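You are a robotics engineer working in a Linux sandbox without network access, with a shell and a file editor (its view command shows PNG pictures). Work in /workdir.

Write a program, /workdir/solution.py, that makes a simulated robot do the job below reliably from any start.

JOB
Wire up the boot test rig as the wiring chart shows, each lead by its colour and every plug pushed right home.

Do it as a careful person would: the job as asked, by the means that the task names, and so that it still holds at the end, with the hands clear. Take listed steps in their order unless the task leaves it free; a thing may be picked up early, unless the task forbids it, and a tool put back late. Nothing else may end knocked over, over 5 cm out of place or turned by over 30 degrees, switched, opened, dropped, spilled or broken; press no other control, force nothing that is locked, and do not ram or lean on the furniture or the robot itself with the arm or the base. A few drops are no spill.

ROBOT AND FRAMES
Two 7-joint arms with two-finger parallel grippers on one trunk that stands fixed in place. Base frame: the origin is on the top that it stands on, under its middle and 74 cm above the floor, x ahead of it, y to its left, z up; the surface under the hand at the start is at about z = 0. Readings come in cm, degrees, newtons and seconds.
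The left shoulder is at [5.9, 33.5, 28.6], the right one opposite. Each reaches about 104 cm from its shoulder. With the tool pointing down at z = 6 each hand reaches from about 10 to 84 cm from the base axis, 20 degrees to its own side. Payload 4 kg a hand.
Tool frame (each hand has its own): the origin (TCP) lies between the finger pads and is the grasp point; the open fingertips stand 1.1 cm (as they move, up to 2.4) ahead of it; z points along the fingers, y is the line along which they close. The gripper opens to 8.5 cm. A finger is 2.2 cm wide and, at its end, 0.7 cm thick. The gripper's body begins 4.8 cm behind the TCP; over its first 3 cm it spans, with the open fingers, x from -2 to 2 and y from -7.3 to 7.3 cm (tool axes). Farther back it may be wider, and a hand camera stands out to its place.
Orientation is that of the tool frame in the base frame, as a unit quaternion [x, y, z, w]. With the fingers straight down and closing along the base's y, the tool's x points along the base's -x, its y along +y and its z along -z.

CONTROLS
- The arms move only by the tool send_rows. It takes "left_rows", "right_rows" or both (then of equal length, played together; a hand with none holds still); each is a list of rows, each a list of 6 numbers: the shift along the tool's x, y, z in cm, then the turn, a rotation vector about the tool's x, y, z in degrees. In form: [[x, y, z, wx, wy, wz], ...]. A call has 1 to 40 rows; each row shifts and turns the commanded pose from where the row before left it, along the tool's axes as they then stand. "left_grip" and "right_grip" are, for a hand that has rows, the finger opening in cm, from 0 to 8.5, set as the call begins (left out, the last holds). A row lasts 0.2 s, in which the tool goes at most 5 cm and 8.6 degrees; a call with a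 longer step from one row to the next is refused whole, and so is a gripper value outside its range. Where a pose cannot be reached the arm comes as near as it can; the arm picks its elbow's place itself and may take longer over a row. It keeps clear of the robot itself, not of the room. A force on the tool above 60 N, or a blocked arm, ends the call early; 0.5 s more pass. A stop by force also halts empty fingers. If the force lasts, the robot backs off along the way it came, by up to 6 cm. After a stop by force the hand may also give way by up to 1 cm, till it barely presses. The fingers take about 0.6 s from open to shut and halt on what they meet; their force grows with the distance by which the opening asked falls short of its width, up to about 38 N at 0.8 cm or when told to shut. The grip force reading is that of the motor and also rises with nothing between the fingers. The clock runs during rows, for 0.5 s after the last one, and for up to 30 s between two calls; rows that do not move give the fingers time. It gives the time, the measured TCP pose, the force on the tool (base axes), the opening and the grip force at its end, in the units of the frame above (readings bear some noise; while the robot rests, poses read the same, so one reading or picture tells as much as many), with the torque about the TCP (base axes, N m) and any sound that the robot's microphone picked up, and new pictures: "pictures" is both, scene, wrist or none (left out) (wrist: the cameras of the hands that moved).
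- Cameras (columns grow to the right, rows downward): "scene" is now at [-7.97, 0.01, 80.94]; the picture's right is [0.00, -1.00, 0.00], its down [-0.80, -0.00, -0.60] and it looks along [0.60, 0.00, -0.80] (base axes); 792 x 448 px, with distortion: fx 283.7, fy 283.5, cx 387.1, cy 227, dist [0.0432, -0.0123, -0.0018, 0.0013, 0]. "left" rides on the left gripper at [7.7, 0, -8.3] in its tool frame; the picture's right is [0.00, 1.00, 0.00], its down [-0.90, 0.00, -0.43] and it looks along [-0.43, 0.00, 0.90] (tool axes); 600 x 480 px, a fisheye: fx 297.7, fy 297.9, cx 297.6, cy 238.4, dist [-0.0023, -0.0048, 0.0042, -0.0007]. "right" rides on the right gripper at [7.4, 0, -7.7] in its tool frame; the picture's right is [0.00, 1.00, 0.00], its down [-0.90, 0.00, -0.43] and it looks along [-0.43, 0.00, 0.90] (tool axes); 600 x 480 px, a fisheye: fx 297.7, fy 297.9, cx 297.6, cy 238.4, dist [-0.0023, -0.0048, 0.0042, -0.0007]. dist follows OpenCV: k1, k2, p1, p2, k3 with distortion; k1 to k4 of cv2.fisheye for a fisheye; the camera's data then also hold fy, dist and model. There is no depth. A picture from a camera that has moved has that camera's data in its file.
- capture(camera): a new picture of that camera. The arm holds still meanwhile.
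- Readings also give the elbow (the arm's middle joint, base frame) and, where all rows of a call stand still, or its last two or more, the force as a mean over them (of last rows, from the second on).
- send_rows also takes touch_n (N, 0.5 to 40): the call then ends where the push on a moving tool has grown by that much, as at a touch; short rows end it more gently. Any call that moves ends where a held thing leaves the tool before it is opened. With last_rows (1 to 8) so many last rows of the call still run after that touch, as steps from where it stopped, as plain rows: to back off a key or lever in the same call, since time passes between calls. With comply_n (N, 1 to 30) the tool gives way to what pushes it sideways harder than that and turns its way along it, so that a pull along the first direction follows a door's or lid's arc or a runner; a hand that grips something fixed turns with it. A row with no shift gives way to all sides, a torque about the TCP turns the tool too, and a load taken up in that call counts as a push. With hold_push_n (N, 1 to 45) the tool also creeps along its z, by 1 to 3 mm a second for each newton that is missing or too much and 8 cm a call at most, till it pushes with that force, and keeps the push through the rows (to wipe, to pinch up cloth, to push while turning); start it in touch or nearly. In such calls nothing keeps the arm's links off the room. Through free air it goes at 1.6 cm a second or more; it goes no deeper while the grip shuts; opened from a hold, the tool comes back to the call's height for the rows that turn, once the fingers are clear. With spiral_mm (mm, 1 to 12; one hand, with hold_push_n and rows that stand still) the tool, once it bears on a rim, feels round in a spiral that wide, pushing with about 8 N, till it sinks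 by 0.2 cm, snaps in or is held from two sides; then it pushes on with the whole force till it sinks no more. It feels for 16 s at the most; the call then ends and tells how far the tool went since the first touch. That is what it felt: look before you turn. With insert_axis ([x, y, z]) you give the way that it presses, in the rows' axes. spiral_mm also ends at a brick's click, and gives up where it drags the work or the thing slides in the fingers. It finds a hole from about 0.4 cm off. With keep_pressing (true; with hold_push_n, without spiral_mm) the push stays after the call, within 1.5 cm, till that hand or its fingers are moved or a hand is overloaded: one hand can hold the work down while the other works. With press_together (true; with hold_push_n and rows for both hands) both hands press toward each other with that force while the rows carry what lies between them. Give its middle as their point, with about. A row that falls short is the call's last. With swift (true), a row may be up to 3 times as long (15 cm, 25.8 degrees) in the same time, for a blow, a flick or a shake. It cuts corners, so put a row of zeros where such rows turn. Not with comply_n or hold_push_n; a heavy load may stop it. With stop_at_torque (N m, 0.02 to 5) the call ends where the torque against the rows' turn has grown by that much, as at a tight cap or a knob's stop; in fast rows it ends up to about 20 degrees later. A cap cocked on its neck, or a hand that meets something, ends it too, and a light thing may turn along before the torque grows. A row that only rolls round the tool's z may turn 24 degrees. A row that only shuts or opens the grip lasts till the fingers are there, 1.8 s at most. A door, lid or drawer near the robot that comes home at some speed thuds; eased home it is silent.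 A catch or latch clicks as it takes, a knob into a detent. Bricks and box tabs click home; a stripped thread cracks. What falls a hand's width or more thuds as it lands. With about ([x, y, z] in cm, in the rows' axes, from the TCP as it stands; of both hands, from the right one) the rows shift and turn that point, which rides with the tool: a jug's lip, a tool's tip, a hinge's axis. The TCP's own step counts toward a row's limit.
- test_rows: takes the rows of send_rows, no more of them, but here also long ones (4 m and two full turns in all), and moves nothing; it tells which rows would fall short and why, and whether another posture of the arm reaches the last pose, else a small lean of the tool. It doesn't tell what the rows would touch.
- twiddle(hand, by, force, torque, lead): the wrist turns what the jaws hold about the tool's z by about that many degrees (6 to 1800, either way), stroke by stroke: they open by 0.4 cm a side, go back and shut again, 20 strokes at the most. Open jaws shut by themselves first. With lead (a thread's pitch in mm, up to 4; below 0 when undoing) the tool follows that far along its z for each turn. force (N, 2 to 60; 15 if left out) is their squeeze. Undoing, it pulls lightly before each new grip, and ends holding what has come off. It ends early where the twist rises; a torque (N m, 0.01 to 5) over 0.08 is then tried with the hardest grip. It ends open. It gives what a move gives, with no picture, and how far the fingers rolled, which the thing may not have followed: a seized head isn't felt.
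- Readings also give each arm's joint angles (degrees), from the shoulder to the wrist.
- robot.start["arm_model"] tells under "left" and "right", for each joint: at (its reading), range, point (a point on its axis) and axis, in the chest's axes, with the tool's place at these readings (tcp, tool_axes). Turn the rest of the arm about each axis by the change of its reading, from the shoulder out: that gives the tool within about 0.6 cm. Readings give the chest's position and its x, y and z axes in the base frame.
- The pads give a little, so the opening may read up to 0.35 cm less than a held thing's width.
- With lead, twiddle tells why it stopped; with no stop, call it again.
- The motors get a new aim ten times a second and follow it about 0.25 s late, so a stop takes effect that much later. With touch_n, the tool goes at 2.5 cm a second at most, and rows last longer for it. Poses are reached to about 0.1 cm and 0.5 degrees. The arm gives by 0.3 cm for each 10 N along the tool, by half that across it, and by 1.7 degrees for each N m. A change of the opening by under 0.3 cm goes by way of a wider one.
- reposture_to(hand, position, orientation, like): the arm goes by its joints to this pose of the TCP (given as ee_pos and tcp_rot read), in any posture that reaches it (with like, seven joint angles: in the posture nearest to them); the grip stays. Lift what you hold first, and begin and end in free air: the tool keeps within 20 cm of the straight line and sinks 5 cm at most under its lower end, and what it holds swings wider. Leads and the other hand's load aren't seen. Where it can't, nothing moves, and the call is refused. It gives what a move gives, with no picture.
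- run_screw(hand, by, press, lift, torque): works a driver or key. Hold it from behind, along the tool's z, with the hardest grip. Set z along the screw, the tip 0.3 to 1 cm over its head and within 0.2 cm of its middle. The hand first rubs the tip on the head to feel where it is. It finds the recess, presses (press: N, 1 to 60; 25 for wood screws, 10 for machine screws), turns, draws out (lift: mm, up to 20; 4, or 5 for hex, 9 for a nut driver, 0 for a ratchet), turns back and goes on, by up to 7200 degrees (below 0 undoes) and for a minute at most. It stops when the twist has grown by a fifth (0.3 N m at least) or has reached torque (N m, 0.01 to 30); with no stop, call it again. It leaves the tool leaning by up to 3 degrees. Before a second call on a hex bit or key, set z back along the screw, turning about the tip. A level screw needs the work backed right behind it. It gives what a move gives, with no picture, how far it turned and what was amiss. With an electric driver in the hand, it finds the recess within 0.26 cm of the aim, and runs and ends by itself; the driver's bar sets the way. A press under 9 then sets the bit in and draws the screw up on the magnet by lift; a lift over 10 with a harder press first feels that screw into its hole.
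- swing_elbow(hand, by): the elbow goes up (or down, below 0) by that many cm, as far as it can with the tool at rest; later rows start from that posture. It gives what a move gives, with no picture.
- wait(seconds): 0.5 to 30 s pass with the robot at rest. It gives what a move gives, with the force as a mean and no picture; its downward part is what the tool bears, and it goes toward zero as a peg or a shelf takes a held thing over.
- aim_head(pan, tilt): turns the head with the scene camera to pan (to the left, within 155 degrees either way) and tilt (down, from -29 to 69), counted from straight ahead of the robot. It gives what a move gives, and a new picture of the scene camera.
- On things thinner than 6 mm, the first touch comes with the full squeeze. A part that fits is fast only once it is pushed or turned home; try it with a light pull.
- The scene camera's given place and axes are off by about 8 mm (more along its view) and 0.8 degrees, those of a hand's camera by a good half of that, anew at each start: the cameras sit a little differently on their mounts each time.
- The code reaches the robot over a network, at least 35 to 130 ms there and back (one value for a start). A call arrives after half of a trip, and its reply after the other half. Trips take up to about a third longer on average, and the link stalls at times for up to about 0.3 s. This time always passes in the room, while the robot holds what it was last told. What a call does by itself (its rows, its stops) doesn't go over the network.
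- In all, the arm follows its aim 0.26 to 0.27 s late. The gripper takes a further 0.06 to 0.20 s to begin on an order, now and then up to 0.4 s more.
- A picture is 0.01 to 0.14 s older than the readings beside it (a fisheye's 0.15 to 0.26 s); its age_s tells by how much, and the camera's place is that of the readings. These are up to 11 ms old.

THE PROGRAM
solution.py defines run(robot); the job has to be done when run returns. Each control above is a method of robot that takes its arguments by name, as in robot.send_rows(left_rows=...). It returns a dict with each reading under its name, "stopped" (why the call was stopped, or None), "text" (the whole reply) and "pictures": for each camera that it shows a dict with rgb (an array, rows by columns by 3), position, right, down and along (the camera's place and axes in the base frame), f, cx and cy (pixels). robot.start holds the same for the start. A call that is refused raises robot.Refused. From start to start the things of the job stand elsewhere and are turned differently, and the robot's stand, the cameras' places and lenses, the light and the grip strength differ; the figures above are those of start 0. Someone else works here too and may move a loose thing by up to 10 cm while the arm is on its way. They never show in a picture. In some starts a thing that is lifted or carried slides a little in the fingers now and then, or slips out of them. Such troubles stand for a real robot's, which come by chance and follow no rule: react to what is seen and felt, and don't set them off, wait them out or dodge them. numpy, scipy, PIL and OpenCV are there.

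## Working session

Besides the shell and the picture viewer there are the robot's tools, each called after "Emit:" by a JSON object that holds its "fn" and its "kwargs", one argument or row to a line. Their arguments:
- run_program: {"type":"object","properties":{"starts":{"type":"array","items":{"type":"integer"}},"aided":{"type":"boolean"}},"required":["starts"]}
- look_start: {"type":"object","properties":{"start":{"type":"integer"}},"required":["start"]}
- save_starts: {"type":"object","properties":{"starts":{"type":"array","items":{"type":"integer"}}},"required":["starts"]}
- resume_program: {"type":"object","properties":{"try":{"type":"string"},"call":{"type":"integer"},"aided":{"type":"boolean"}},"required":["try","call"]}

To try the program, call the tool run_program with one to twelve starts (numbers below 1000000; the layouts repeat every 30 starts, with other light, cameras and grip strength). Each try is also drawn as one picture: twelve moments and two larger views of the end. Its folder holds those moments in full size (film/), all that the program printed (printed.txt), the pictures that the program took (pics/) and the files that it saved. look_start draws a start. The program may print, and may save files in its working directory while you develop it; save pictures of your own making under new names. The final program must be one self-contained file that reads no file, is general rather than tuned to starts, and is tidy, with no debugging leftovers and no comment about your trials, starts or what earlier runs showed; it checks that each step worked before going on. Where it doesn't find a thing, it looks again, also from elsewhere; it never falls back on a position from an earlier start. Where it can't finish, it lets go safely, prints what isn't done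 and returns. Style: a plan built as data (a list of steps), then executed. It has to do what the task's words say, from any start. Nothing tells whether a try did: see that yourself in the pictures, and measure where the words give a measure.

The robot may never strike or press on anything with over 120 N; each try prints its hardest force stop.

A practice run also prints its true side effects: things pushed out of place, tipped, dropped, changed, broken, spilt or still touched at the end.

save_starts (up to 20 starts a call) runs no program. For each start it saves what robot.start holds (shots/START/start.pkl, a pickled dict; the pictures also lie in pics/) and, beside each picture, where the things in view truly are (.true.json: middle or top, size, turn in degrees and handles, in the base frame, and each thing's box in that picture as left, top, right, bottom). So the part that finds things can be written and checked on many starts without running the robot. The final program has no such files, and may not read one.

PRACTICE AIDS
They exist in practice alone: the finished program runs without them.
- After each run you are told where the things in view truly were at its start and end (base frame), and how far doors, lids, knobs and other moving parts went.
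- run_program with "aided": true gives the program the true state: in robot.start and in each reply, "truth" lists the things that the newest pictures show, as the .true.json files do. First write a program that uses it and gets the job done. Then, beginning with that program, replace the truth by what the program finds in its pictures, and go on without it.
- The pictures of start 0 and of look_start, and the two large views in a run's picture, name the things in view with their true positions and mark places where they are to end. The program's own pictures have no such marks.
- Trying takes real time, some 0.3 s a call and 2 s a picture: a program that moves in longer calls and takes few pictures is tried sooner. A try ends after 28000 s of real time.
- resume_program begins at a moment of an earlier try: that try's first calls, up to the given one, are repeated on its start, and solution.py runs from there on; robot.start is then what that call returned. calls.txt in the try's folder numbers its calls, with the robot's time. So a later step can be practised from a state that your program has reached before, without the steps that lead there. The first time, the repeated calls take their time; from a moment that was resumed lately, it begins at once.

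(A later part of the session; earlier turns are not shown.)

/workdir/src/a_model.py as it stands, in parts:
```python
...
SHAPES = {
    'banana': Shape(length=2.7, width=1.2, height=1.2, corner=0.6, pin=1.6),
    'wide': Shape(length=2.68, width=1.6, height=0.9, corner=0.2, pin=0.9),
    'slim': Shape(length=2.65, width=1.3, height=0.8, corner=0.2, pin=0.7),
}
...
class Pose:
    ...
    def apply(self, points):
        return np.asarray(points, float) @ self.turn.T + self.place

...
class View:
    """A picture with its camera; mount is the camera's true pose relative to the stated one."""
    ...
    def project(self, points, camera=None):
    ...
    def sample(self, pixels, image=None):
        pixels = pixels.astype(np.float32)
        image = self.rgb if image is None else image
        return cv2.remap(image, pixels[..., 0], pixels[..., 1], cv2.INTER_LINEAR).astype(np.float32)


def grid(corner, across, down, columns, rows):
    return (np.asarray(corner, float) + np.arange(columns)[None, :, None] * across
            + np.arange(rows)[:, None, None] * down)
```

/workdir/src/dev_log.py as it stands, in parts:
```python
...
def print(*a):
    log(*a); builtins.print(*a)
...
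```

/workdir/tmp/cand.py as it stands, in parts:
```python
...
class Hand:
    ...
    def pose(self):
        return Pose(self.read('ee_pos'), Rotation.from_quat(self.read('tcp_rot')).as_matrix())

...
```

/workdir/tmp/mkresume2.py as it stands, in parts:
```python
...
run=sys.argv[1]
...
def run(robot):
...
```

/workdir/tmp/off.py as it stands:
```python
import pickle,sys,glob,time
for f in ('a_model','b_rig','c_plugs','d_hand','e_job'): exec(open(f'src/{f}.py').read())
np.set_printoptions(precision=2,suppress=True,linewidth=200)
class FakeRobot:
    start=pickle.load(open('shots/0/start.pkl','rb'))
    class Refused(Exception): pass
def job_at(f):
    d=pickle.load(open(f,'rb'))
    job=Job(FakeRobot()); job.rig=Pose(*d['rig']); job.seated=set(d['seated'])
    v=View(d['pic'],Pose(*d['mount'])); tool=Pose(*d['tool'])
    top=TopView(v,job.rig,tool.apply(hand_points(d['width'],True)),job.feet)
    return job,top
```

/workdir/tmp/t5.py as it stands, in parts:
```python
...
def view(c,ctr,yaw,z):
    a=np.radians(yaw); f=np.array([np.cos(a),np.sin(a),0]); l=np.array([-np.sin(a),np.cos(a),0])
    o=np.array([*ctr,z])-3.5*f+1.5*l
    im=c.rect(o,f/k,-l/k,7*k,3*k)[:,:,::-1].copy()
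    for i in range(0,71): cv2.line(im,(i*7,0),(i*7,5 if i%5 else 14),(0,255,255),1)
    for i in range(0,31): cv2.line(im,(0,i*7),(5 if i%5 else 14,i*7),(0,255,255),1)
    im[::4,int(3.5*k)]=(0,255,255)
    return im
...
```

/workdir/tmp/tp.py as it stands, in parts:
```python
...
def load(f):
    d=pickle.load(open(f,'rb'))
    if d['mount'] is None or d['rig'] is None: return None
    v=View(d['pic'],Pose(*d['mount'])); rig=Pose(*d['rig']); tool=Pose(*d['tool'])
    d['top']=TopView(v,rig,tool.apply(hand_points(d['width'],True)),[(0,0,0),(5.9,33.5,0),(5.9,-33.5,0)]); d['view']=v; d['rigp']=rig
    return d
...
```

Emit:
{"fn": "run_program", "kwargs": {
  "starts": [195,135,105,280,132,124,191,194,196,198,142,138],
  "aided": true
}}

```text
start 195: the program ran to its end; ended at 654 s after 376 calls; force stops 0; side effects: none; picture: runs/046_start195/film.png
truly, at the start (base frame, cm): black lead middle [29.3, 22.3, 0.2]; black banana plug middle [39.0, 27.7, 0.6], turned -85.0 degrees; black banana plug middle [39.8, 18.7, 0.6], turned -85.0 degrees; red lead middle [21.1, -2.7, 0.2]; red banana plug middle [32.2, -4.2, 0.6], turned -122.0 degrees; red banana plug middle [27.4, -11.9, 0.6], turned -122.0 degrees; blue lead middle [24.8, -20.5, 0.2]; blue slim usb plug middle [35.3, -18.3, 0.4], turned -103.0 degrees; blue wide usb plug middle [33.4, -27.1, 0.5], turned -103.0 degrees; white lead middle [19.4, -35.8, 0.2]; white slim usb plug middle [29.9, -37.5, 0.4], turned -125.0 degrees; white wide usb plug middle [24.9, -45.0, 0.5], turned -125.0 degrees
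truly, at the end (base frame, cm): black lead middle [30.6, 1.7, 2.1]; black banana plug middle [39.0, 11.9, 5.0], turned -90.0 degrees; black banana plug middle [38.9, -5.0, 5.0], turned -90.0 degrees; red lead middle [29.7, -1.1, 2.8]; red banana plug middle [39.0, 7.1, 5.0], turned -90.0 degrees; red banana plug middle [39.0, -9.5, 5.0], turned -90.0 degrees; blue lead middle [29.2, -21.1, 3.1]; blue slim usb plug middle [38.5, -15.5, 5.0], turned -90.0 degrees; blue wide usb plug middle [38.6, -26.6, 5.1], turned -90.0 degrees; white lead middle [29.3, -37.3, 3.0]; white slim usb plug middle [38.5, -31.4, 5.0], turned -90.0 degrees; white wide usb plug middle [38.6, -43.5, 5.1], turned -90.0 degrees
Plug black into tester -: its plug lay out of reach
Plug black into supply -: its plug lay out of reach
Plug red into supply +: the fingers couldn't get at its plug
Plug red into supply +: the fingers couldn't get at its plug
Plug red into supply +: the fingers couldn't get at its plug
Plug red into supply +: the fingers couldn't get at its plug
Plug white into charger 5V: its plug lay out of reach
All eight plugs are home.

start 135: the program ran to its end; ended at 680 s after 361 calls; force stops 0; side effects: none; picture: runs/046_start135/film.png
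truly, at the start (base frame, cm): black lead middle [29.3, 22.3, 0.2]; black banana plug middle [39.0, 27.7, 0.6], turned -85.0 degrees; black banana plug middle [39.8, 18.7, 0.6], turned -85.0 degrees; red lead middle [21.1, -2.7, 0.2]; red banana plug middle [32.2, -4.2, 0.6], turned -122.0 degrees; red banana plug middle [27.4, -11.9, 0.6], turned -122.0 degrees; blue lead middle [24.8, -20.5, 0.2]; blue slim usb plug middle [35.3, -18.3, 0.4], turned -103.0 degrees; blue wide usb plug middle [33.4, -27.1, 0.5], turned -103.0 degrees; white lead middle [19.4, -35.8, 0.2]; white slim usb plug middle [29.9, -37.5, 0.4], turned -125.0 degrees; white wide usb plug middle [24.9, -45.0, 0.5], turned -125.0 degrees
truly, at the end (base frame, cm): black lead middle [30.0, 1.8, 3.7]; black banana plug middle [39.0, 11.9, 5.0], turned -90.0 degrees; black banana plug middle [39.0, -5.0, 5.0], turned -90.0 degrees; red lead middle [29.7, -1.0, 2.9]; red banana plug middle [39.0, 7.1, 5.0], turned -90.0 degrees; red banana plug middle [39.0, -9.5, 5.0], turned -90.0 degrees; blue lead middle [29.3, -21.1, 2.9]; blue slim usb plug middle [38.5, -15.5, 5.0], turned -90.0 degrees; blue wide usb plug middle [38.6, -26.6, 5.1], turned -90.0 degrees; white lead middle [29.3, -37.4, 2.8]; white slim usb plug middle [38.5, -31.4, 5.0], turned -90.0 degrees; white wide usb plug middle [38.6, -43.5, 5.1], turned -90.0 degrees
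Plug black into tester -: its plug lay out of reach
Plug black into supply -: its plug lay out of reach
Plug red into supply +: the fingers couldn't get at its plug
Plug red into supply +: the fingers couldn't get at its plug
Plug white into meter IN: its plug slipped out of the fingers
Plug white into charger 5V: its plug lay out of reach
All eight plugs are home.

start 105: the program ran to its end; ended at 658 s after 382 calls; force stops 0; side effects: none; picture: runs/046_start105/film.png
truly, at the start (base frame, cm): black lead middle [29.3, 22.3, 0.2]; black banana plug middle [39.0, 27.7, 0.6], turned -85.0 degrees; black banana plug middle [39.8, 18.7, 0.6], turned -85.0 degrees; red lead middle [21.1, -2.7, 0.2]; red banana plug middle [32.2, -4.2, 0.6], turned -122.0 degrees; red banana plug middle [27.4, -11.9, 0.6], turned -122.0 degrees; blue lead middle [24.8, -20.5, 0.2]; blue slim usb plug middle [35.3, -18.3, 0.4], turned -103.0 degrees; blue wide usb plug middle [33.4, -27.1, 0.5], turned -103.0 degrees; white lead middle [19.4, -35.8, 0.2]; white slim usb plug middle [29.9, -37.5, 0.4], turned -125.0 degrees; white wide usb plug middle [24.9, -45.0, 0.5], turned -125.0 degrees
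truly, at the end (base frame, cm): black lead middle [32.8, 4.6, 3.4]; black banana plug middle [39.0, 11.9, 5.0], turned -90.0 degrees; black banana plug middle [39.0, -5.0, 5.0], turned -90.0 degrees; red lead middle [29.7, -1.1, 2.7]; red banana plug middle [39.0, 7.1, 5.0], turned -90.0 degrees; red banana plug middle [39.0, -9.5, 5.0], turned -90.0 degrees; blue lead middle [29.2, -21.1, 3.1]; blue slim usb plug middle [38.5, -15.5, 5.0], turned -90.0 degrees; blue wide usb plug middle [38.6, -26.6, 5.1], turned -90.0 degrees; white lead middle [29.3, -37.3, 2.9]; white slim usb plug middle [38.5, -31.4, 5.0], turned -90.0 degrees; white wide usb plug middle [38.6, -43.5, 5.1], turned -90.0 degrees
Plug black into supply -: its plug lay out of reach
Plug red into supply +: its plug wasn't where it had been seen
Plug red into supply +: its plug didn't snap in
Plug red into supply +: the fingers couldn't get at its plug
Plug red into supply +: the fingers couldn't get at its plug
Plug red into supply +: the fingers couldn't get at its plug
Plug white into meter IN: its plug lay out of reach
Plug white into charger 5V: its plug lay out of reach
All eight plugs are home.

start 280: the program ran to its end; ended at 638 s after 321 calls; force stops 0; side effects: none; picture: runs/046_start280/film.png
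truly, at the start (base frame, cm): black lead middle [21.1, 36.8, 0.2]; black banana plug middle [31.7, 40.2, 0.6], turned -96.0 degrees; black banana plug middle [30.7, 31.3, 0.6], turned -96.0 degrees; red lead middle [15.0, 12.6, 0.3]; red banana plug middle [23.1, 20.6, 0.6], turned -69.0 degrees; red banana plug middle [26.0, 12.2, 0.6], turned -68.0 degrees; blue lead middle [17.0, 4.4, 0.3]; blue slim usb plug middle [27.8, 5.2, 0.4], turned -108.0 degrees; blue wide usb plug middle [24.6, -3.2, 0.5], turned -112.0 degrees; white lead middle [16.0, -16.5, 0.2]; white slim usb plug middle [26.6, -18.3, 0.4], turned -125.0 degrees; white wide usb plug middle [21.5, -25.8, 0.5], turned -125.0 degrees
truly, at the end (base frame, cm): black lead middle [24.8, 23.4, 2.5]; black banana plug middle [34.0, 31.9, 5.0], turned -90.0 degrees; black banana plug middle [34.0, 15.0, 5.0], turned -90.0 degrees; red lead middle [25.0, 17.4, 2.7]; red banana plug middle [34.0, 27.1, 5.0], turned -90.0 degrees; red banana plug middle [34.0, 10.5, 5.0], turned -90.0 degrees; blue lead middle [26.2, 3.1, 4.0]; blue slim usb plug middle [33.5, 4.5, 5.0], turned -90.0 degrees; blue wide usb plug middle [33.6, -6.6, 5.1], turned -91.0 degrees; white lead middle [24.3, -17.5, 3.0]; white slim usb plug middle [33.5, -11.4, 5.0], turned -90.0 degrees; white wide usb plug middle [33.6, -23.5, 5.1], turned -90.0 degrees
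Plug black into supply -: its plug lay out of reach
Plug red into supply +: the fingers couldn't get at its plug
Plug blue into tester USB: its plug lay out of reach
Plug blue into tester USB: its plug lay out of reach
Plug white into charger 5V: its plug lay out of reach
All eight plugs are home.

start 132: the program ran to its end; ended at 370 s after 211 calls; force stops 0; side effects: none; picture: runs/046_start132/film.png
truly, at the start (base frame, cm): black lead middle [26.7, 25.5, 0.2]; black banana plug middle [37.0, 29.8, 0.6], turned -91.0 degrees; black banana plug middle [36.8, 20.8, 0.6], turned -91.0 degrees; red lead middle [27.4, 8.9, 0.2]; red banana plug middle [35.7, 16.3, 0.6], turned -72.0 degrees; red banana plug middle [38.5, 7.7, 0.6], turned -72.0 degrees; blue lead middle [29.4, -11.7, 0.2]; blue slim usb plug middle [39.8, -9.4, 0.4], turned -103.0 degrees; blue wide usb plug middle [38.0, -18.3, 0.5], turned -103.0 degrees; white lead middle [21.8, -34.5, 0.2]; white slim usb plug middle [30.4, -28.1, 0.4], turned -78.0 degrees; white wide usb plug middle [32.4, -36.9, 0.5], turned -78.0 degrees
truly, at the end (base frame, cm): black lead middle [34.7, 13.4, 2.8]; black banana plug middle [44.0, 21.9, 5.0], turned -90.0 degrees; black banana plug middle [44.0, 5.0, 5.0], turned -90.0 degrees; red lead middle [34.7, 8.8, 2.7]; red banana plug middle [44.0, 17.1, 5.0], turned -90.0 degrees; red banana plug middle [44.0, 0.5, 5.0], turned -90.0 degrees; blue lead middle [34.2, -11.1, 3.1]; blue slim usb plug middle [43.5, -5.5, 5.1], turned -90.0 degrees; blue wide usb plug middle [43.6, -16.6, 5.1], turned -90.0 degrees; white lead middle [34.2, -27.5, 3.1]; white slim usb plug middle [43.5, -21.4, 5.0], turned -90.0 degrees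; white wide usb plug middle [43.6, -33.5, 5.1], turned -90.0 degrees
All eight plugs are home.

start 124: the program ran to its end; ended at 368 s after 209 calls; force stops 0; side effects: none; picture: runs/046_start124/film.png
truly, at the start (base frame, cm): black lead middle [29.1, 29.1, 0.2]; black banana plug middle [40.0, 26.8, 0.6], turned -126.0 degrees; black banana plug middle [34.7, 19.5, 0.6], turned -126.0 degrees; red lead middle [30.0, 10.2, 0.2]; red banana plug middle [41.1, 10.5, 0.6], turned -112.0 degrees; red banana plug middle [37.7, 2.1, 0.6], turned -112.0 degrees; blue lead middle [26.1, -4.4, 0.2]; blue slim usb plug middle [36.6, -2.4, 0.4], turned -104.0 degrees; blue wide usb plug middle [34.5, -11.1, 0.5], turned -104.0 degrees; white lead middle [25.6, -27.8, 0.2]; white slim usb plug middle [36.1, -25.7, 0.4], turned -104.0 degrees; white wide usb plug middle [34.1, -34.5, 0.5], turned -104.0 degrees
truly, at the end (base frame, cm): black lead middle [34.7, 13.4, 2.8]; black banana plug middle [44.0, 21.9, 5.0], turned -90.0 degrees; black banana plug middle [44.0, 5.0, 5.0], turned -90.0 degrees; red lead middle [34.7, 8.7, 2.7]; red banana plug middle [44.0, 17.1, 5.0], turned -90.0 degrees; red banana plug middle [44.0, 0.5, 5.0], turned -90.0 degrees; blue lead middle [34.2, -11.1, 3.1]; blue slim usb plug middle [43.5, -5.5, 5.1], turned -90.0 degrees; blue wide usb plug middle [43.6, -16.6, 5.1], turned -90.0 degrees; white lead middle [34.3, -27.5, 3.1]; white slim usb plug middle [43.5, -21.4, 5.0], turned -90.0 degrees; white wide usb plug middle [43.6, -33.5, 5.1], turned -90.0 degrees
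All eight plugs are home.

start 191: the program ran to its end; ended at 467 s after 255 calls; force stops 0; side effects: none; picture: runs/046_start191/film.png
truly, at the start (base frame, cm): black lead middle [26.2, 13.5, 0.2]; black banana plug middle [32.4, 22.2, 0.6], turned -55.0 degrees; black banana plug middle [37.6, 14.9, 0.6], turned -55.0 degrees; red lead middle [24.3, 0.1, 0.2]; red banana plug middle [30.8, 9.2, 0.6], turned -59.0 degrees; red banana plug middle [35.4, 1.4, 0.6], turned -59.0 degrees; blue lead middle [24.1, -17.5, 0.2]; blue slim usb plug middle [34.4, -14.4, 0.4], turned -98.0 degrees; blue wide usb plug middle [33.2, -23.3, 0.5], turned -98.0 degrees; white lead middle [23.1, -39.7, 0.2]; white slim usb plug middle [28.5, -30.4, 0.4], turned -55.0 degrees; white wide usb plug middle [33.7, -37.7, 0.5], turned -55.0 degrees
truly, at the end (base frame, cm): black lead middle [34.8, 9.0, 2.8]; black banana plug middle [44.0, 16.9, 5.0], turned -90.0 degrees; black banana plug middle [44.0, 0.0, 5.0], turned -90.0 degrees; red lead middle [34.8, 3.4, 2.7]; red banana plug middle [44.0, 12.1, 5.0], turned -90.0 degrees; red banana plug middle [44.0, -4.5, 5.0], turned -90.0 degrees; blue lead middle [34.2, -16.1, 3.0]; blue slim usb plug middle [43.5, -10.5, 5.0], turned -90.0 degrees; blue wide usb plug middle [43.6, -21.6, 5.1], turned -90.0 degrees; white lead middle [34.3, -32.5, 3.1]; white slim usb plug middle [43.5, -26.4, 5.0], turned -90.0 degrees; white wide usb plug middle [43.6, -38.5, 5.1], turned -90.0 degrees
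Plug red into supply +: the fingers couldn't get at its plug
Plug white into meter IN: its plug lay out of reach
All eight plugs are home.

start 194: the program ran to its end; ended at 450 s after 265 calls; force stops 0; side effects: none; picture: runs/046_start194/film.png
truly, at the start (base frame, cm): black lead middle [27.6, 24.5, 0.2]; black banana plug middle [36.3, 31.4, 0.6], turned -75.0 degrees; black banana plug middle [38.6, 22.7, 0.6], turned -75.0 degrees; red lead middle [28.1, 10.1, 0.2]; red banana plug middle [36.6, 13.4, 0.6], turned -75.0 degrees; red banana plug middle [38.9, 4.8, 0.6], turned -75.0 degrees; blue lead middle [21.4, 4.2, 0.2]; blue slim usb plug middle [32.1, 4.1, 0.4], turned -115.0 degrees; blue wide usb plug middle [28.4, -4.1, 0.5], turned -115.0 degrees; white lead middle [25.4, -8.9, 0.2]; white slim usb plug middle [36.4, -8.3, 0.4], turned -117.0 degrees; white wide usb plug middle [32.4, -16.4, 0.5], turned -117.0 degrees
truly, at the end (base frame, cm): black lead middle [34.9, 19.3, 2.6]; black banana plug middle [44.0, 26.9, 5.0], turned -90.0 degrees; black banana plug middle [44.0, 10.0, 5.0], turned -90.0 degrees; red lead middle [35.3, 15.9, 2.7]; red banana plug middle [44.0, 22.1, 5.0], turned -90.0 degrees; red banana plug middle [44.0, 5.5, 5.0], turned -90.0 degrees; blue lead middle [34.3, -6.5, 2.9]; blue slim usb plug middle [43.5, -0.5, 5.1], turned -90.0 degrees; blue wide usb plug middle [43.6, -11.6, 5.0], turned -90.0 degrees; white lead middle [34.4, -23.4, 3.0]; white slim usb plug middle [43.5, -16.4, 5.1], turned -90.0 degrees; white wide usb plug middle [43.6, -28.5, 5.0], turned -90.0 degrees
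Plug blue into tester USB: the fingers couldn't get at its plug
Plug blue into tester USB: the fingers couldn't get at its plug
Plug red into supply +: the fingers couldn't get at its plug
All eight plugs are home.

start 196: the program ran to its end; ended at 449 s after 239 calls; force stops 0; side effects: none; picture: runs/046_start196/film.png
truly, at the start (base frame, cm): black lead middle [23.3, 23.9, 0.2]; black banana plug middle [33.6, 28.2, 0.6], turned -91.0 degrees; black banana plug middle [33.4, 19.2, 0.6], turned -91.0 degrees; red lead middle [28.6, -0.9, 0.2]; red banana plug middle [38.0, 5.1, 0.6], turned -81.0 degrees; red banana plug middle [39.4, -3.8, 0.6], turned -81.0 degrees; blue lead middle [24.9, -12.0, 0.3]; blue slim usb plug middle [32.0, -4.0, 0.5], turned -66.0 degrees; blue wide usb plug middle [35.7, -12.3, 0.5], turned -67.0 degrees; white lead middle [21.3, -30.7, 0.2]; white slim usb plug middle [30.6, -25.4, 0.4], turned -85.0 degrees; white wide usb plug middle [31.5, -34.4, 0.5], turned -85.0 degrees
truly, at the end (base frame, cm): black lead middle [34.7, 8.4, 2.8]; black banana plug middle [44.0, 16.9, 5.0], turned -90.0 degrees; black banana plug middle [44.0, 0.0, 5.0], turned -90.0 degrees; red lead middle [34.7, 3.8, 2.7]; red banana plug middle [44.0, 12.1, 5.0], turned -90.0 degrees; red banana plug middle [44.0, -4.5, 5.0], turned -90.0 degrees; blue lead middle [34.3, -15.9, 2.9]; blue slim usb plug middle [43.5, -10.5, 5.1], turned -90.0 degrees; blue wide usb plug middle [43.6, -21.6, 5.0], turned -91.0 degrees; white lead middle [34.3, -32.4, 3.0]; white slim usb plug middle [43.5, -26.4, 5.0], turned -92.0 degrees; white wide usb plug middle [43.6, -38.5, 5.1], turned -90.0 degrees
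Plug blue into tester USB: the fingers couldn't get at its plug
All eight plugs are home.

start 198: the program ran to its end; ended at 435 s after 245 calls; force stops 0; side effects: none; picture: runs/046_start198/film.png
truly, at the start (base frame, cm): black lead middle [28.5, 20.2, 0.2]; black banana plug middle [38.3, 25.6, 0.6], turned -85.0 degrees; black banana plug middle [39.0, 16.6, 0.6], turned -85.0 degrees; red lead middle [21.8, 3.2, 0.2]; red banana plug middle [31.4, 8.9, 0.6], turned -83.0 degrees; red banana plug middle [32.5, 0.0, 0.6], turned -83.0 degrees; blue lead middle [27.4, -16.7, 0.3]; blue slim usb plug middle [37.2, -12.5, 0.4], turned -92.0 degrees; blue wide usb plug middle [37.1, -21.5, 0.5], turned -94.0 degrees; white lead middle [29.3, -18.2, 0.2]; white slim usb plug middle [40.2, -17.8, 0.4], turned -112.0 degrees; white wide usb plug middle [36.5, -26.1, 0.5], turned -106.0 degrees
truly, at the end (base frame, cm): black lead middle [34.8, 13.4, 2.6]; black banana plug middle [44.0, 21.9, 5.0], turned -90.0 degrees; black banana plug middle [44.0, 5.0, 5.0], turned -90.0 degrees; red lead middle [34.7, 8.9, 2.8]; red banana plug middle [44.0, 17.1, 5.0], turned -90.0 degrees; red banana plug middle [44.0, 0.5, 5.0], turned -90.0 degrees; blue lead middle [34.2, -11.1, 2.9]; blue slim usb plug middle [43.5, -5.5, 5.0], turned -90.0 degrees; blue wide usb plug middle [43.6, -16.6, 5.1], turned -90.0 degrees; white lead middle [34.3, -27.5, 3.1]; white slim usb plug middle [43.5, -21.4, 5.1], turned -89.0 degrees; white wide usb plug middle [43.6, -33.5, 5.1], turned -90.0 degrees
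Plug red into supply +: the fingers couldn't get at its plug
Plug white into meter IN: its plug lay out of reach
All eight plugs are home.

start 142: the program ran to its end; ended at 429 s after 245 calls; force stops 0; side effects: none; picture: runs/046_start142/film.png
truly, at the start (base frame, cm): black lead middle [15.3, 20.5, 0.2]; black banana plug middle [24.2, 27.2, 0.6], turned -77.0 degrees; black banana plug middle [26.2, 18.4, 0.6], turned -77.0 degrees; red lead middle [21.4, -1.4, 0.3]; red banana plug middle [28.1, 7.9, 0.6], turned -58.0 degrees; red banana plug middle [32.4, -0.7, 0.6], turned -62.0 degrees; blue lead middle [30.2, 0.3, 0.2]; blue slim usb plug middle [40.8, 1.5, 0.4], turned -108.0 degrees; blue wide usb plug middle [38.2, -7.1, 0.5], turned -108.0 degrees; white lead middle [28.2, -18.8, 0.2]; white slim usb plug middle [37.9, -14.2, 0.4], turned -90.0 degrees; white wide usb plug middle [38.1, -23.2, 0.5], turned -90.0 degrees
truly, at the end (base frame, cm): black lead middle [34.8, 13.4, 2.6]; black banana plug middle [44.0, 21.9, 5.0], turned -90.0 degrees; black banana plug middle [44.0, 5.0, 5.0], turned -90.0 degrees; red lead middle [34.7, 9.1, 2.7]; red banana plug middle [44.0, 17.1, 5.0], turned -90.0 degrees; red banana plug middle [44.0, 0.5, 5.0], turned -91.0 degrees; blue lead middle [34.6, -9.4, 2.8]; blue slim usb plug middle [43.5, -5.5, 5.1], turned -91.0 degrees; blue wide usb plug middle [43.6, -16.6, 5.1], turned -91.0 degrees; white lead middle [34.2, -27.5, 3.2]; white slim usb plug middle [43.5, -21.4, 5.1], turned -90.0 degrees; white wide usb plug middle [43.6, -33.5, 5.1], turned -90.0 degrees
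Plug red into tester +: its plug didn't snap in
All eight plugs are home.

start 138: the program ran to its end; ended at 423 s after 259 calls; force stops 0; side effects: none; picture: runs/046_start138/film.png
truly, at the start (base frame, cm): black lead middle [28.5, 20.2, 0.2]; black banana plug middle [38.3, 25.6, 0.6], turned -85.0 degrees; black banana plug middle [39.0, 16.6, 0.6], turned -85.0 degrees; red lead middle [21.8, 3.2, 0.2]; red banana plug middle [31.4, 8.9, 0.6], turned -83.0 degrees; red banana plug middle [32.5, 0.0, 0.6], turned -83.0 degrees; blue lead middle [27.4, -16.7, 0.3]; blue slim usb plug middle [37.2, -12.5, 0.4], turned -92.0 degrees; blue wide usb plug middle [37.1, -21.5, 0.5], turned -94.0 degrees; white lead middle [29.3, -18.2, 0.2]; white slim usb plug middle [40.2, -17.8, 0.4], turned -112.0 degrees; white wide usb plug middle [36.5, -26.1, 0.5], turned -106.0 degrees
truly, at the end (base frame, cm): black lead middle [34.8, 13.4, 2.6]; black banana plug middle [44.0, 21.9, 5.0], turned -90.0 degrees; black banana plug middle [44.0, 5.0, 5.0], turned -90.0 degrees; red lead middle [34.7, 8.9, 2.8]; red banana plug middle [44.0, 17.1, 5.0], turned -90.0 degrees; red banana plug middle [44.0, 0.5, 5.0], turned -90.0 degrees; blue lead middle [34.2, -11.1, 3.0]; blue slim usb plug middle [43.5, -5.5, 5.0], turned -90.0 degrees; blue wide usb plug middle [43.6, -16.6, 5.1], turned -90.0 degrees; white lead middle [34.1, -26.9, 2.8]; white slim usb plug middle [43.5, -21.4, 5.1], turned -90.0 degrees; white wide usb plug middle [43.5, -33.3, 4.9], turned -96.0 degrees
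Plug red into supply +: the fingers couldn't get at its plug
Plug white into meter IN: its plug lay out of reach
All eight plugs are home.
```

```bash
cd /workdir && cp tmp/final_v2.py solution.py; grep -h COVERED runs/046_*/log.txt | awk '{print $2,$3,$4}' | sort | uniq -c | sort -k2,3 -k4n; grep GAP runs/046_*/log.txt | awk -F'|' '{print $2, $3, $1}' | sort -n | awk 'NR<=4 || NR>78' | cut -c1-120
```

```text
     23 black banana 0.000
      1 black banana 0.004
     12 blue slim 0.000
     12 blue wide 0.000
     21 red banana 0.000
      1 red banana 0.004
      1 red banana 0.011
      1 red banana 0.067
      1 red banana 0.095
      1 red banana 0.207
     12 white slim 0.000
     12 white wide 0.000
 -0.783   snap  runs/046_start135/log.txt:     GAP meter IN 
 -0.402   snap  runs/046_start135/log.txt:     GAP charger 5V 
 -0.365   snap  runs/046_start135/log.txt:     GAP tester - 
 -0.353   snap  runs/046_start194/log.txt:     GAP tester - 
 -0.015   snap  runs/046_start196/log.txt:     GAP tester USB 
 -0.012   snap  runs/046_start124/log.txt:     GAP meter OUT 
 -0.012   snap  runs/046_start196/log.txt:     GAP supply - 
 -0.012   snap  runs/046_start280/log.txt:     GAP tester + 
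 -0.010   snap  runs/046_start280/log.txt:     GAP tester USB 
 -0.005   snap  runs/046_start142/log.txt:     GAP supply - 
 -0.001   snap  runs/046_start124/log.txt:     GAP meter IN 
 -0.000   snap  runs/046_start191/log.txt:     GAP meter OUT 
 0.001   snap  runs/046_start195/log.txt:     GAP charger 5V 
 0.002   snap  runs/046_start280/log.txt:     GAP supply + 
 0.018   snap  runs/046_start142/log.txt:     GAP meter OUT 
 0.018   snap  runs/046_start198/log.txt:     GAP meter OUT 
 0.018   snap  runs/046_start280/log.txt:     GAP supply - 
 0.043   snap  runs/046_start132/log.txt:     GAP charger 5V 
 0.046   snap  runs/046_start191/log.txt:     GAP charger 5V 
 0.058   snap  runs/046_start132/log.txt:     GAP meter OUT 
 0.058   snap  runs/046_start191/log.txt:     GAP tester USB 
 0.088   snap  runs/046_start195/log.txt:     GAP meter IN 
 0.128   snap  runs/046_start105/log.txt:     GAP supply + 
 0.141   snap  runs/046_start124/log.txt:     GAP charger 5V 
 0.308   None  runs/046_start142/log.txt:     GAP tester + 
 0.333   None  runs/046_start105/log.txt:     GAP supply + 
```

```bash
cd /workdir && for r in runs/*_start135 runs/*_start165 runs/*_start105 runs/*_start45 runs/*_start15 runs/*_start75; do [ -f $r/printed.txt ] && echo "== $r" && grep -v "^ " $r/printed.txt | head -8 | cut -c1-100; done; grep -E "order|GAP|COVERED|in socket" runs/046_start138/log.txt | cut -c1-170; grep -A8 "push_home charger" runs/046_start138/log.txt | cut -c1-170; cat tmp/t21.py | head -30
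```

```text
== runs/030_start135
Plug black into tester -: its plug lay out of reach
Plug black into supply -: its plug lay out of reach
Plug white into meter IN: its plug slipped out of the fingers
Plug white into charger 5V: its plug lay out of reach
All eight plugs are home.
== runs/046_start135
Plug black into tester -: its plug lay out of reach
Plug black into supply -: its plug lay out of reach
Plug red into supply +: the fingers couldn't get at its plug
Plug red into supply +: the fingers couldn't get at its plug
Plug white into meter IN: its plug slipped out of the fingers
Plug white into charger 5V: its plug lay out of reach
All eight plugs are home.
== runs/037_start165
Plug black into supply -: its plug lay out of reach
Plug white into meter IN: its plug lay out of reach
Plug white into charger 5V: its plug lay out of reach
All eight plugs are home.
== runs/025_start105
Plug black into supply -: its plug lay out of reach
Plug white into meter IN: its plug lay out of reach
Plug white into charger 5V: its plug lay out of reach
All eight plugs are home.
== runs/046_start105
Plug black into supply -: its plug lay out of reach
Plug red into supply +: its plug wasn't where it had been seen
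Plug red into supply +: its plug didn't snap in
Plug red into supply +: the fingers couldn't get at its plug
Plug red into supply +: the fingers couldn't get at its plug
Plug red into supply +: the fingers couldn't get at its plug
Plug white into meter IN: its plug lay out of reach
Plug white into charger 5V: its plug lay out of reach
== runs/015_start15
Plug black into tester -: its plug wasn't where it had been seen
Plug black into supply -: its plug lay out of reach
Plug white into meter IN: the left arm fell short of its aim
Plug white into charger 5V: its plug lay out of reach
Not done: blue in tester USB
== runs/019_start75
FAULT off aim supply +
Plug red into supply +: its plug didn't snap in
Plug red into tester +: FAULT dropped at 3
Plug black into tester -: its plug is nowhere to be seen
Plug black into tester -: FAULT dropped at 4
Plug black into tester -: its plug lay out of reach
Plug black into supply -: its plug lay out of reach
Plug blue into meter OUT: FAULT dropped at 4
   > socket_order 
     order ['tester -', 'supply -', 'supply +', 'tester +', 'tester USB', 'meter OUT', 'charger 5V', 'meter IN']
     COVERED black banana 0.000 snap 16
     GAP tester - | -0.025 | snap | [[0.7, 0.0, 0.09]]
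     COVERED black banana 0.000 snap 19
     GAP supply - | -0.073 | snap | [[0.72, -0.01, 0.1]]
     in socket red None
     COVERED red banana 0.000 snap 24
     GAP supply + | -0.018 | snap | [[0.75, 0.03, 0.07]]
     COVERED red banana 0.000 snap 27
     GAP tester + | -0.114 | snap | [[0.7, -0.03, 0.1]]
     COVERED blue slim 0.000 snap 30
     GAP tester USB | -0.021 | snap | [[0.66, 0.01, 0.16]]
     COVERED blue wide 0.000 snap 33
     GAP meter OUT | -0.044 | snap | [[0.75, 0.01, 0.2]]
     COVERED white wide 0.000 snap 36
     GAP charger 5V | -0.106 | snap | [[0.78, -0.03, 0.2]]
     in socket white None
     COVERED white slim 0.000 snap 40
     GAP meter IN | -0.232 | snap | [[0.75, 0.04, 0.18]]
     in socket black (np.float32(0.93), 0.0, 'true banana err [ 0.01 -0.02  0.01] -0.1 tilt 90')
     in socket black (np.float32(0.87), 0.0, 'true banana err [-0.02 -0.02  0.01] -0.1 tilt 90')
     in socket red (np.float32(0.95), 0.0, 'true banana err [ 0.   -0.02  0.01] -0.1 tilt 90')
     in socket blue (np.float32(0.96), 0.0, 'true wide err [ 0.01 -0.02 -0.09] -0.1 tilt 87')
     in socket red (np.float32(0.97), 0.0, 'true banana err [-0.03 -0.02  0.01] -0.1 tilt 89')
     in socket blue (np.float32(0.98), 0.05, 'true slim err [-0.02 -0.02  0.01] -0.1 tilt 90')
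     in socket white (np.float32(0.69), 0.1, 'true wide err [ 0.19 -0.06  0.11] 5.9 tilt 95')
     in socket white (np.float32(0.93), 0.1, 'true slim err [ 0.1  -0.02 -0.09] -0.1 tilt 87')
   > socket_order 
     order []
   > socket_order 
     order []
   > socket_order 
     order []
   > socket_order 
     order []
   > push_home charger 5V False 
      .  316.3 r n2 [ 43.14 -33.52   7.27] yaw 0 w 1.57 F [-1.5  0.1  0.3] q [-24  34 -32 118  31  36 150] STOP stopped in row 2 (right hand): it sank and bears again, or
     GAP charger 5V | -0.106 | snap | [[0.78, -0.03, 0.2]]
      .  318.0 r n13 [ 43.13 -33.52   7.27] yaw 0 w 1.57 F [ 0.3 -0.3 -0.4] q [-24  35 -33 118  31  36 150] STOP stopped in row 6 (right hand): the force on the tool chan
      .  318.9 r n1 [ 43.14 -33.61   7.28] yaw 0 w 2.61 F [-0.4 -1.1  0.1] q [-24  35 -33 118  31  36 150]
      .  320.5 r n5 [ 42.52 -33.63  15.42] yaw 0 w 2.61 F [ 0.7  0.5 -0.8] q [-32  25 -41 114  22  49 158]
   > connect meter IN 
   > overview -19.256976329373806 
      .  322.2 r n5 [ 43.98 -19.23  17.33] yaw -0 w 2.61 F [-0.7  0.8  0.4] q [ -8  41 -41  87  16  79 145]
exec(open('tmp/off.py').read())
import json,re,os
FRONT = {'banana': 1.0, 'wide': 1.33, 'slim': 1.43}
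rigs={}
for f in sorted(glob.glob('runs/*/log.txt')):
    m=re.search(r'rig \[(.*?)\] (\S+)',open(f).read())
    if m: rigs[int(f.split('/')[1].split('start')[1])%30]=(np.array(m[1].split(),float),float(m[2]))
for s,p in {3:(45,.5),6:(40,-4.5),8:(40,-4.5),22:(45,.5),23:(40,5.5),24:(45,.5),28:(40,-4.5),29:(45,5.5)}.items(): rigs.setdefault(s,(np.array([*p,0.04]),0.0))
def layout(s):
    job=Job(FakeRobot()); job.rig=Pose(rigs[s][0],turned(rigs[s][1]))
    T={}
    for f in glob.glob(f'shots/{s}/pics/*.true.json'):
        for t in json.load(open(f))['things']:
            w=t['name'].split()
            if w[-1]=='plug':
                turn=turned(t['yaw']+90); T[(w[0],w[1],tuple(t['centre']))]=Pose(np.array(t['centre'])+turn[:,0]*FRONT[w[1]],turn)
    for colour,names in CHART.items():
        mine=sorted([(k[1],p) for k,p in T.items() if k[0]==colour],key=lambda e:-e[1].place[1])
        for i,name in enumerate(names):
            c=[p for k,p in mine if k==SOCKETS[name].kind]
            if len(c)==2: job.last_seen[name]=c[i]
            elif c: job.last_seen[name]=c[0]
    return job
if __name__=='__main__':
  for s in range(30):
    if s not in rigs: print(s,'no rig'); continue
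    job=layout(s); order=job.socket_order(); out=[]
    for name in order:
        if name not in job.last_seen: out.append(name+'?'); continue
        ok=bool(job.plugging_grasps(SOCKETS[name].kind,job.last_seen[name],name))
```

```bash
cd /workdir && grep -E "COVERED red banana 0.(004|011|067|095|207)" runs/046_*/log.txt; python - <<'E'
import pickle,cv2,numpy as np,re,subprocess,sys,glob
sys.path.insert(0,'tmp'); sys.argv=['x','x']
from mkresume2 import S
rows=subprocess.run('grep -E "COVERED" runs/046_*/log.txt',shell=True,capture_output=True,text=True).stdout.splitlines()
rows=sorted(rows,key=lambda r:-float(r.split()[-3]))
rows=rows[:6]+[r for r in rows if '105' in r and 'red' in r and r not in rows[:6]]+[r for r in rows if '142' in r and 'red' in r and r not in rows[:6]]
ims=[]
for r in rows[:12]:
    d=r.split('/log')[0]; n=int(r.split()[-1]); s=pickle.load(open(f'{d}/snap_{n:03d}.pkl','rb')); c,k,p,t=pickle.load(open(f'{d}/held_{n:03d}.pkl','rb'))
    v=S.View(s['pic'],S.Pose(*s['mount'])); sh=S.SHAPES[k]; h=sh.width/2-.15; z=sh.height/2-sh.corner/3
    px=v.project(S.Pose(p,t).apply([(-.6,h,z),(-.6,-h,z),(-2.4,-h,z),(-2.4,h,z)]))
    im=cv2.resize(np.clip(v.rgb[...,::-1]*1.3,0,255).astype(np.uint8),None,fx=2,fy=2,interpolation=cv2.INTER_CUBIC)
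    cv2.polylines(im,[np.int32(px*2+.5)],True,(0,255,0),1)
    im=im[400:800,480:730][::-1,::-1].copy(); cv2.putText(im,f'{d[-3:]} {n} {r.split()[-3]}',(3,14),0,.5,(0,255,255),1); ims.append(im)
while len(ims)%6: ims.append(ims[0]*0)
cv2.imwrite('tmp/cov.png',np.vstack([np.hstack(ims[i:i+6]) for i in range(0,len(ims),6)]))
E
```

```text
runs/046_start105/log.txt:     COVERED red banana 0.095 snap 26
runs/046_start124/log.txt:     COVERED red banana 0.067 snap 28
runs/046_start135/log.txt:     COVERED red banana 0.011 snap 28
runs/046_start142/log.txt:     COVERED red banana 0.004 snap 37
runs/046_start195/log.txt:     COVERED red banana 0.207 snap 24
```

View /workdir/tmp/cov.png

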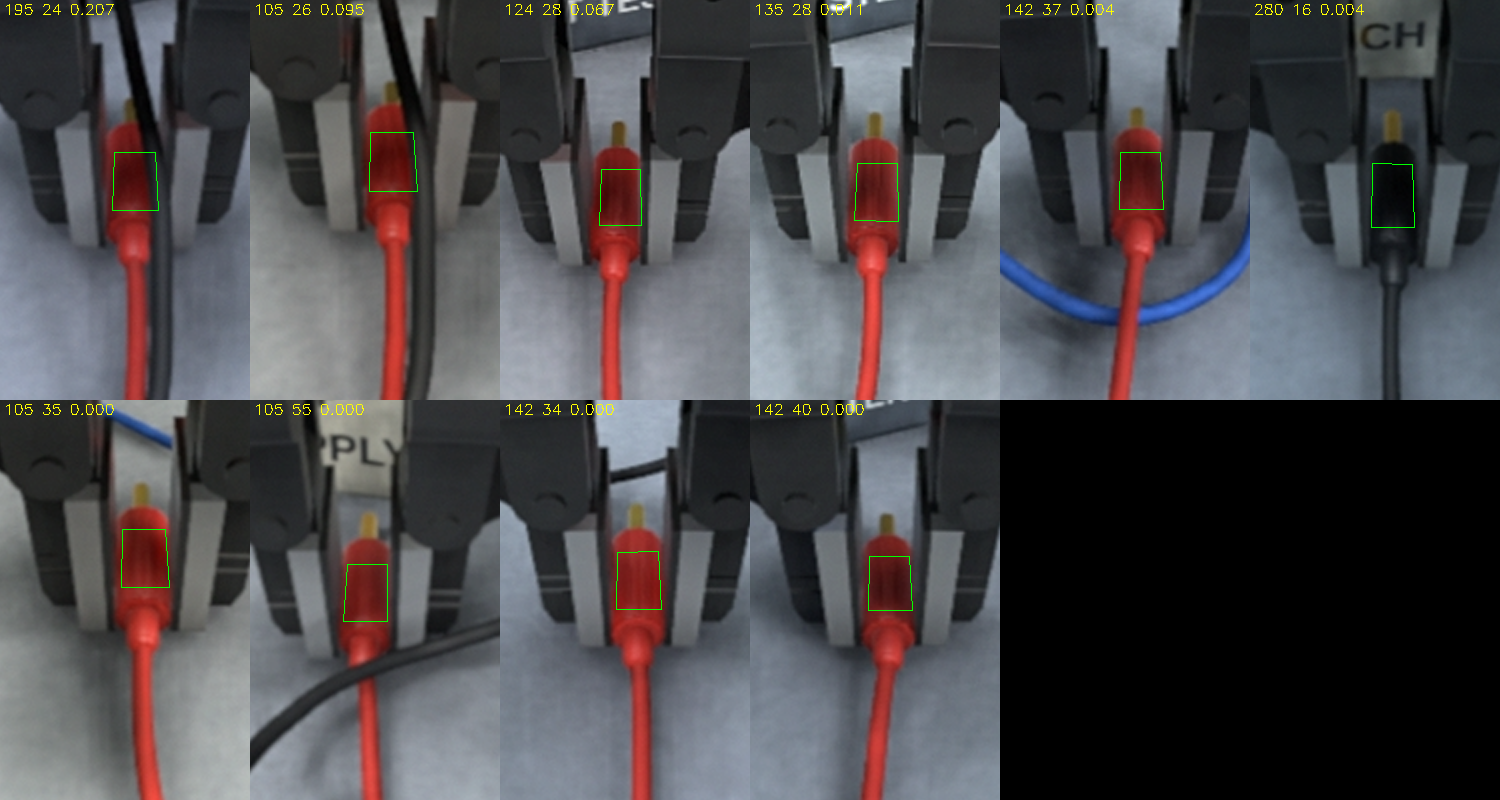

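```bash
cd /workdir && cat > tmp/t31.py <<'E'
import pickle,cv2,numpy as np,sys,glob
sys.path.insert(0,'tmp'); pats=sys.argv[1:]; sys.argv=['x','x']
from mkresume2 import S
from mkresume2 import S
LEFT,AHEAD=S.LEFT,S.AHEAD
def cov(view,colour,kind,pose):
    shape=S.SHAPES[kind]; step=0.04
    spots=S.grid((-0.6,shape.width/2+0.3,shape.height/2-shape.corner),-LEFT*step,-AHEAD*0.1,round((shape.width+0.6)/step),19)
    r,g,b=np.moveaxis(view.sample(view.project(pose.apply(spots)))+4,-1,0)
    hued={'red':r>1.6*g,'blue':b>1.6*r}
    shares={c:h.sum(-1).mean()*step/shape.width for c,h in hued.items()}
    return 1-shares[colour] if colour in hued else sum(shares.values())
out={}
for pat in pats:
  for f in sorted(glob.glob(f'runs/{pat}_*/held_*.pkl')):
    s=pickle.load(open(f.replace('held','snap'),'rb')); c,k,p,t=pickle.load(open(f,'rb'))
    out.setdefault((c,k),[]).append((round(float(cov(S.View(s['pic'],S.Pose(*s['mount'])),c,k,S.Pose(p,t))),2),f[5:8]+f[14:17]+'/'+f[-7:-4]))
for k,v in out.items():
    v.sort(); print(k,len(v),'min',v[0][0],'median',v[len(v)//2][0],'top',v[-7:])
E
python tmp/t31.py 046 044 043; grep -vE "^      \. " runs/046_start195/log.txt | sed -n '/connect supply +/,/connect tester +/p' | cut -c1-150 | grep -vE "plug_in|in socket|loose_plugs|steady|overview"
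```

```text
('black', 'banana') 24 min 0.0 median 0.0 top [(0.0, '046195/021'), (0.0, '046196/036'), (0.0, '046196/039'), (0.0, '046198/016'), (0.0, '046198/019'), (0.0, '046280/016'), (0.01, '046280/020')]
('red', 'banana') 30 min -0.09 median 0.06 top [(0.1, '046280/028'), (0.11, '046142/040'), (0.14, '046280/025'), (0.16, '046105/026'), (0.19, '046195/024'), (0.22, '044195/003'), (0.72, '044195/008')]
('white', 'slim') 12 min 0.0 median 0.0 top [(0.0, '046142/019'), (0.0, '046191/031'), (0.0, '046194/025'), (0.0, '046195/044'), (0.0, '046196/024'), (0.0, '046198/040'), (0.0, '046280/039')]
('white', 'wide') 12 min 0.0 median 0.0 top [(0.0, '046142/016'), (0.0, '046191/034'), (0.0, '046194/022'), (0.0, '046195/048'), (0.0, '046196/027'), (0.0, '046198/036'), (0.0, '046280/043')]
('blue', 'slim') 12 min -0.1 median -0.04 top [(-0.04, '046124/019'), (-0.04, '046132/028'), (-0.04, '046194/035'), (-0.04, '046198/030'), (-0.03, '046280/033'), (-0.02, '046105/046'), (-0.01, '046191/037')]
('blue', 'wide') 13 min -0.15 median -0.08 top [(-0.08, '046198/033'), (-0.07, '046138/033'), (-0.06, '046124/016'), (-0.05, '046132/031'), (-0.03, '046135/037'), (-0.03, '046191/040'), (0.01, '046105/049')]
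   > connect supply + 
     plug tester + banana [ 28.36 -12.37   0.6 ] -32 score 0.97 true banana err [0.06 0.11 0.  ] -0.3 tilt 90
     plug supply + banana [32.57 -4.41  0.6 ] -32 score 0.89 true banana err [-0.58  0.02  0.  ] 0.5 tilt 90
   > take 1.2 
     took True aim [31.19 -3.53  2.49]
     COVERED red banana 0.207 snap 24
   > shift supply + by_cable=True 
   > take 0.4 
     took True aim [26.39 -0.65  2.36]
   < shift cpu 7.2
Plug red into supply +: the fingers couldn't get at its plug
   > connect supply + 
     plug tester + banana [ 28.61 -12.26   0.6 ] -15 score 0.96 true banana err [0.14 0.04 0.  ] -0.3 tilt 90
     plug supply + banana [34.38 -6.26  0.6 ] -14 score 0.84 true banana err [0.11 0.01 0.  ] 0.1 tilt 90
   > shift supply + by_cable=True 
   > take 0.4 
     took False aim [27.77 -4.37  2.36]
   < shift cpu 7.3
Plug red into supply +: the fingers couldn't get at its plug
   > connect supply + 
     plug supply + banana [34.36 -6.24  0.6 ] -15 score 0.99 true banana err [0.09 0.05 0.  ] 0.3 tilt 90
     plug tester + banana [ 28.54 -12.24   0.6 ] -15 score 0.98 true banana err [0.06 0.04 0.  ] -0.1 tilt 90
   > take 1.2 
     took False aim [32.37 -5.74  2.49]
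   > shift supply + by_cable=False 
   > take 0.4 
     took False aim [28.65 -4.66  2.36]
   < shift cpu 7.1
Plug red into supply +: the fingers couldn't get at its plug
   > connect supply + 
     plug supply + banana [34.39 -6.24  0.6 ] -16 score 0.98 true banana err [0.11 0.07 0.  ] -0.1 tilt 90
     plug tester + banana [ 28.6  -12.26   0.6 ] -15 score 0.98 true banana err [0.13 0.04 0.  ] -0.2 tilt 90
   > take 1.2 
     took False aim [32.38 -5.67  2.49]
   > shift supply + by_cable=True 
   > take 0.4 
     took True aim [23.57 -2.49  2.36]
   < shift cpu 6.9
Plug red into supply +: the fingers couldn't get at its plug
   > connect supply + 
     plug supply + banana [31.81 -8.36  0.6 ] 3 score 0.97 true banana err [ 0.01 -0.02  0.  ] 0.3 tilt 90
     plug tester + banana [ 28.94 -12.02   0.6 ] 15 score 0.95 true banana err [ 0.08 -0.02  0.  ] -0.6 tilt 90
   > take 1.2 
     took True aim [29.83 -8.46  2.49]
   > push_home supply + False 
     GAP supply + | -0.124 | snap | [[0.72, 0.03, 0.05]]
   > connect tester + 
```

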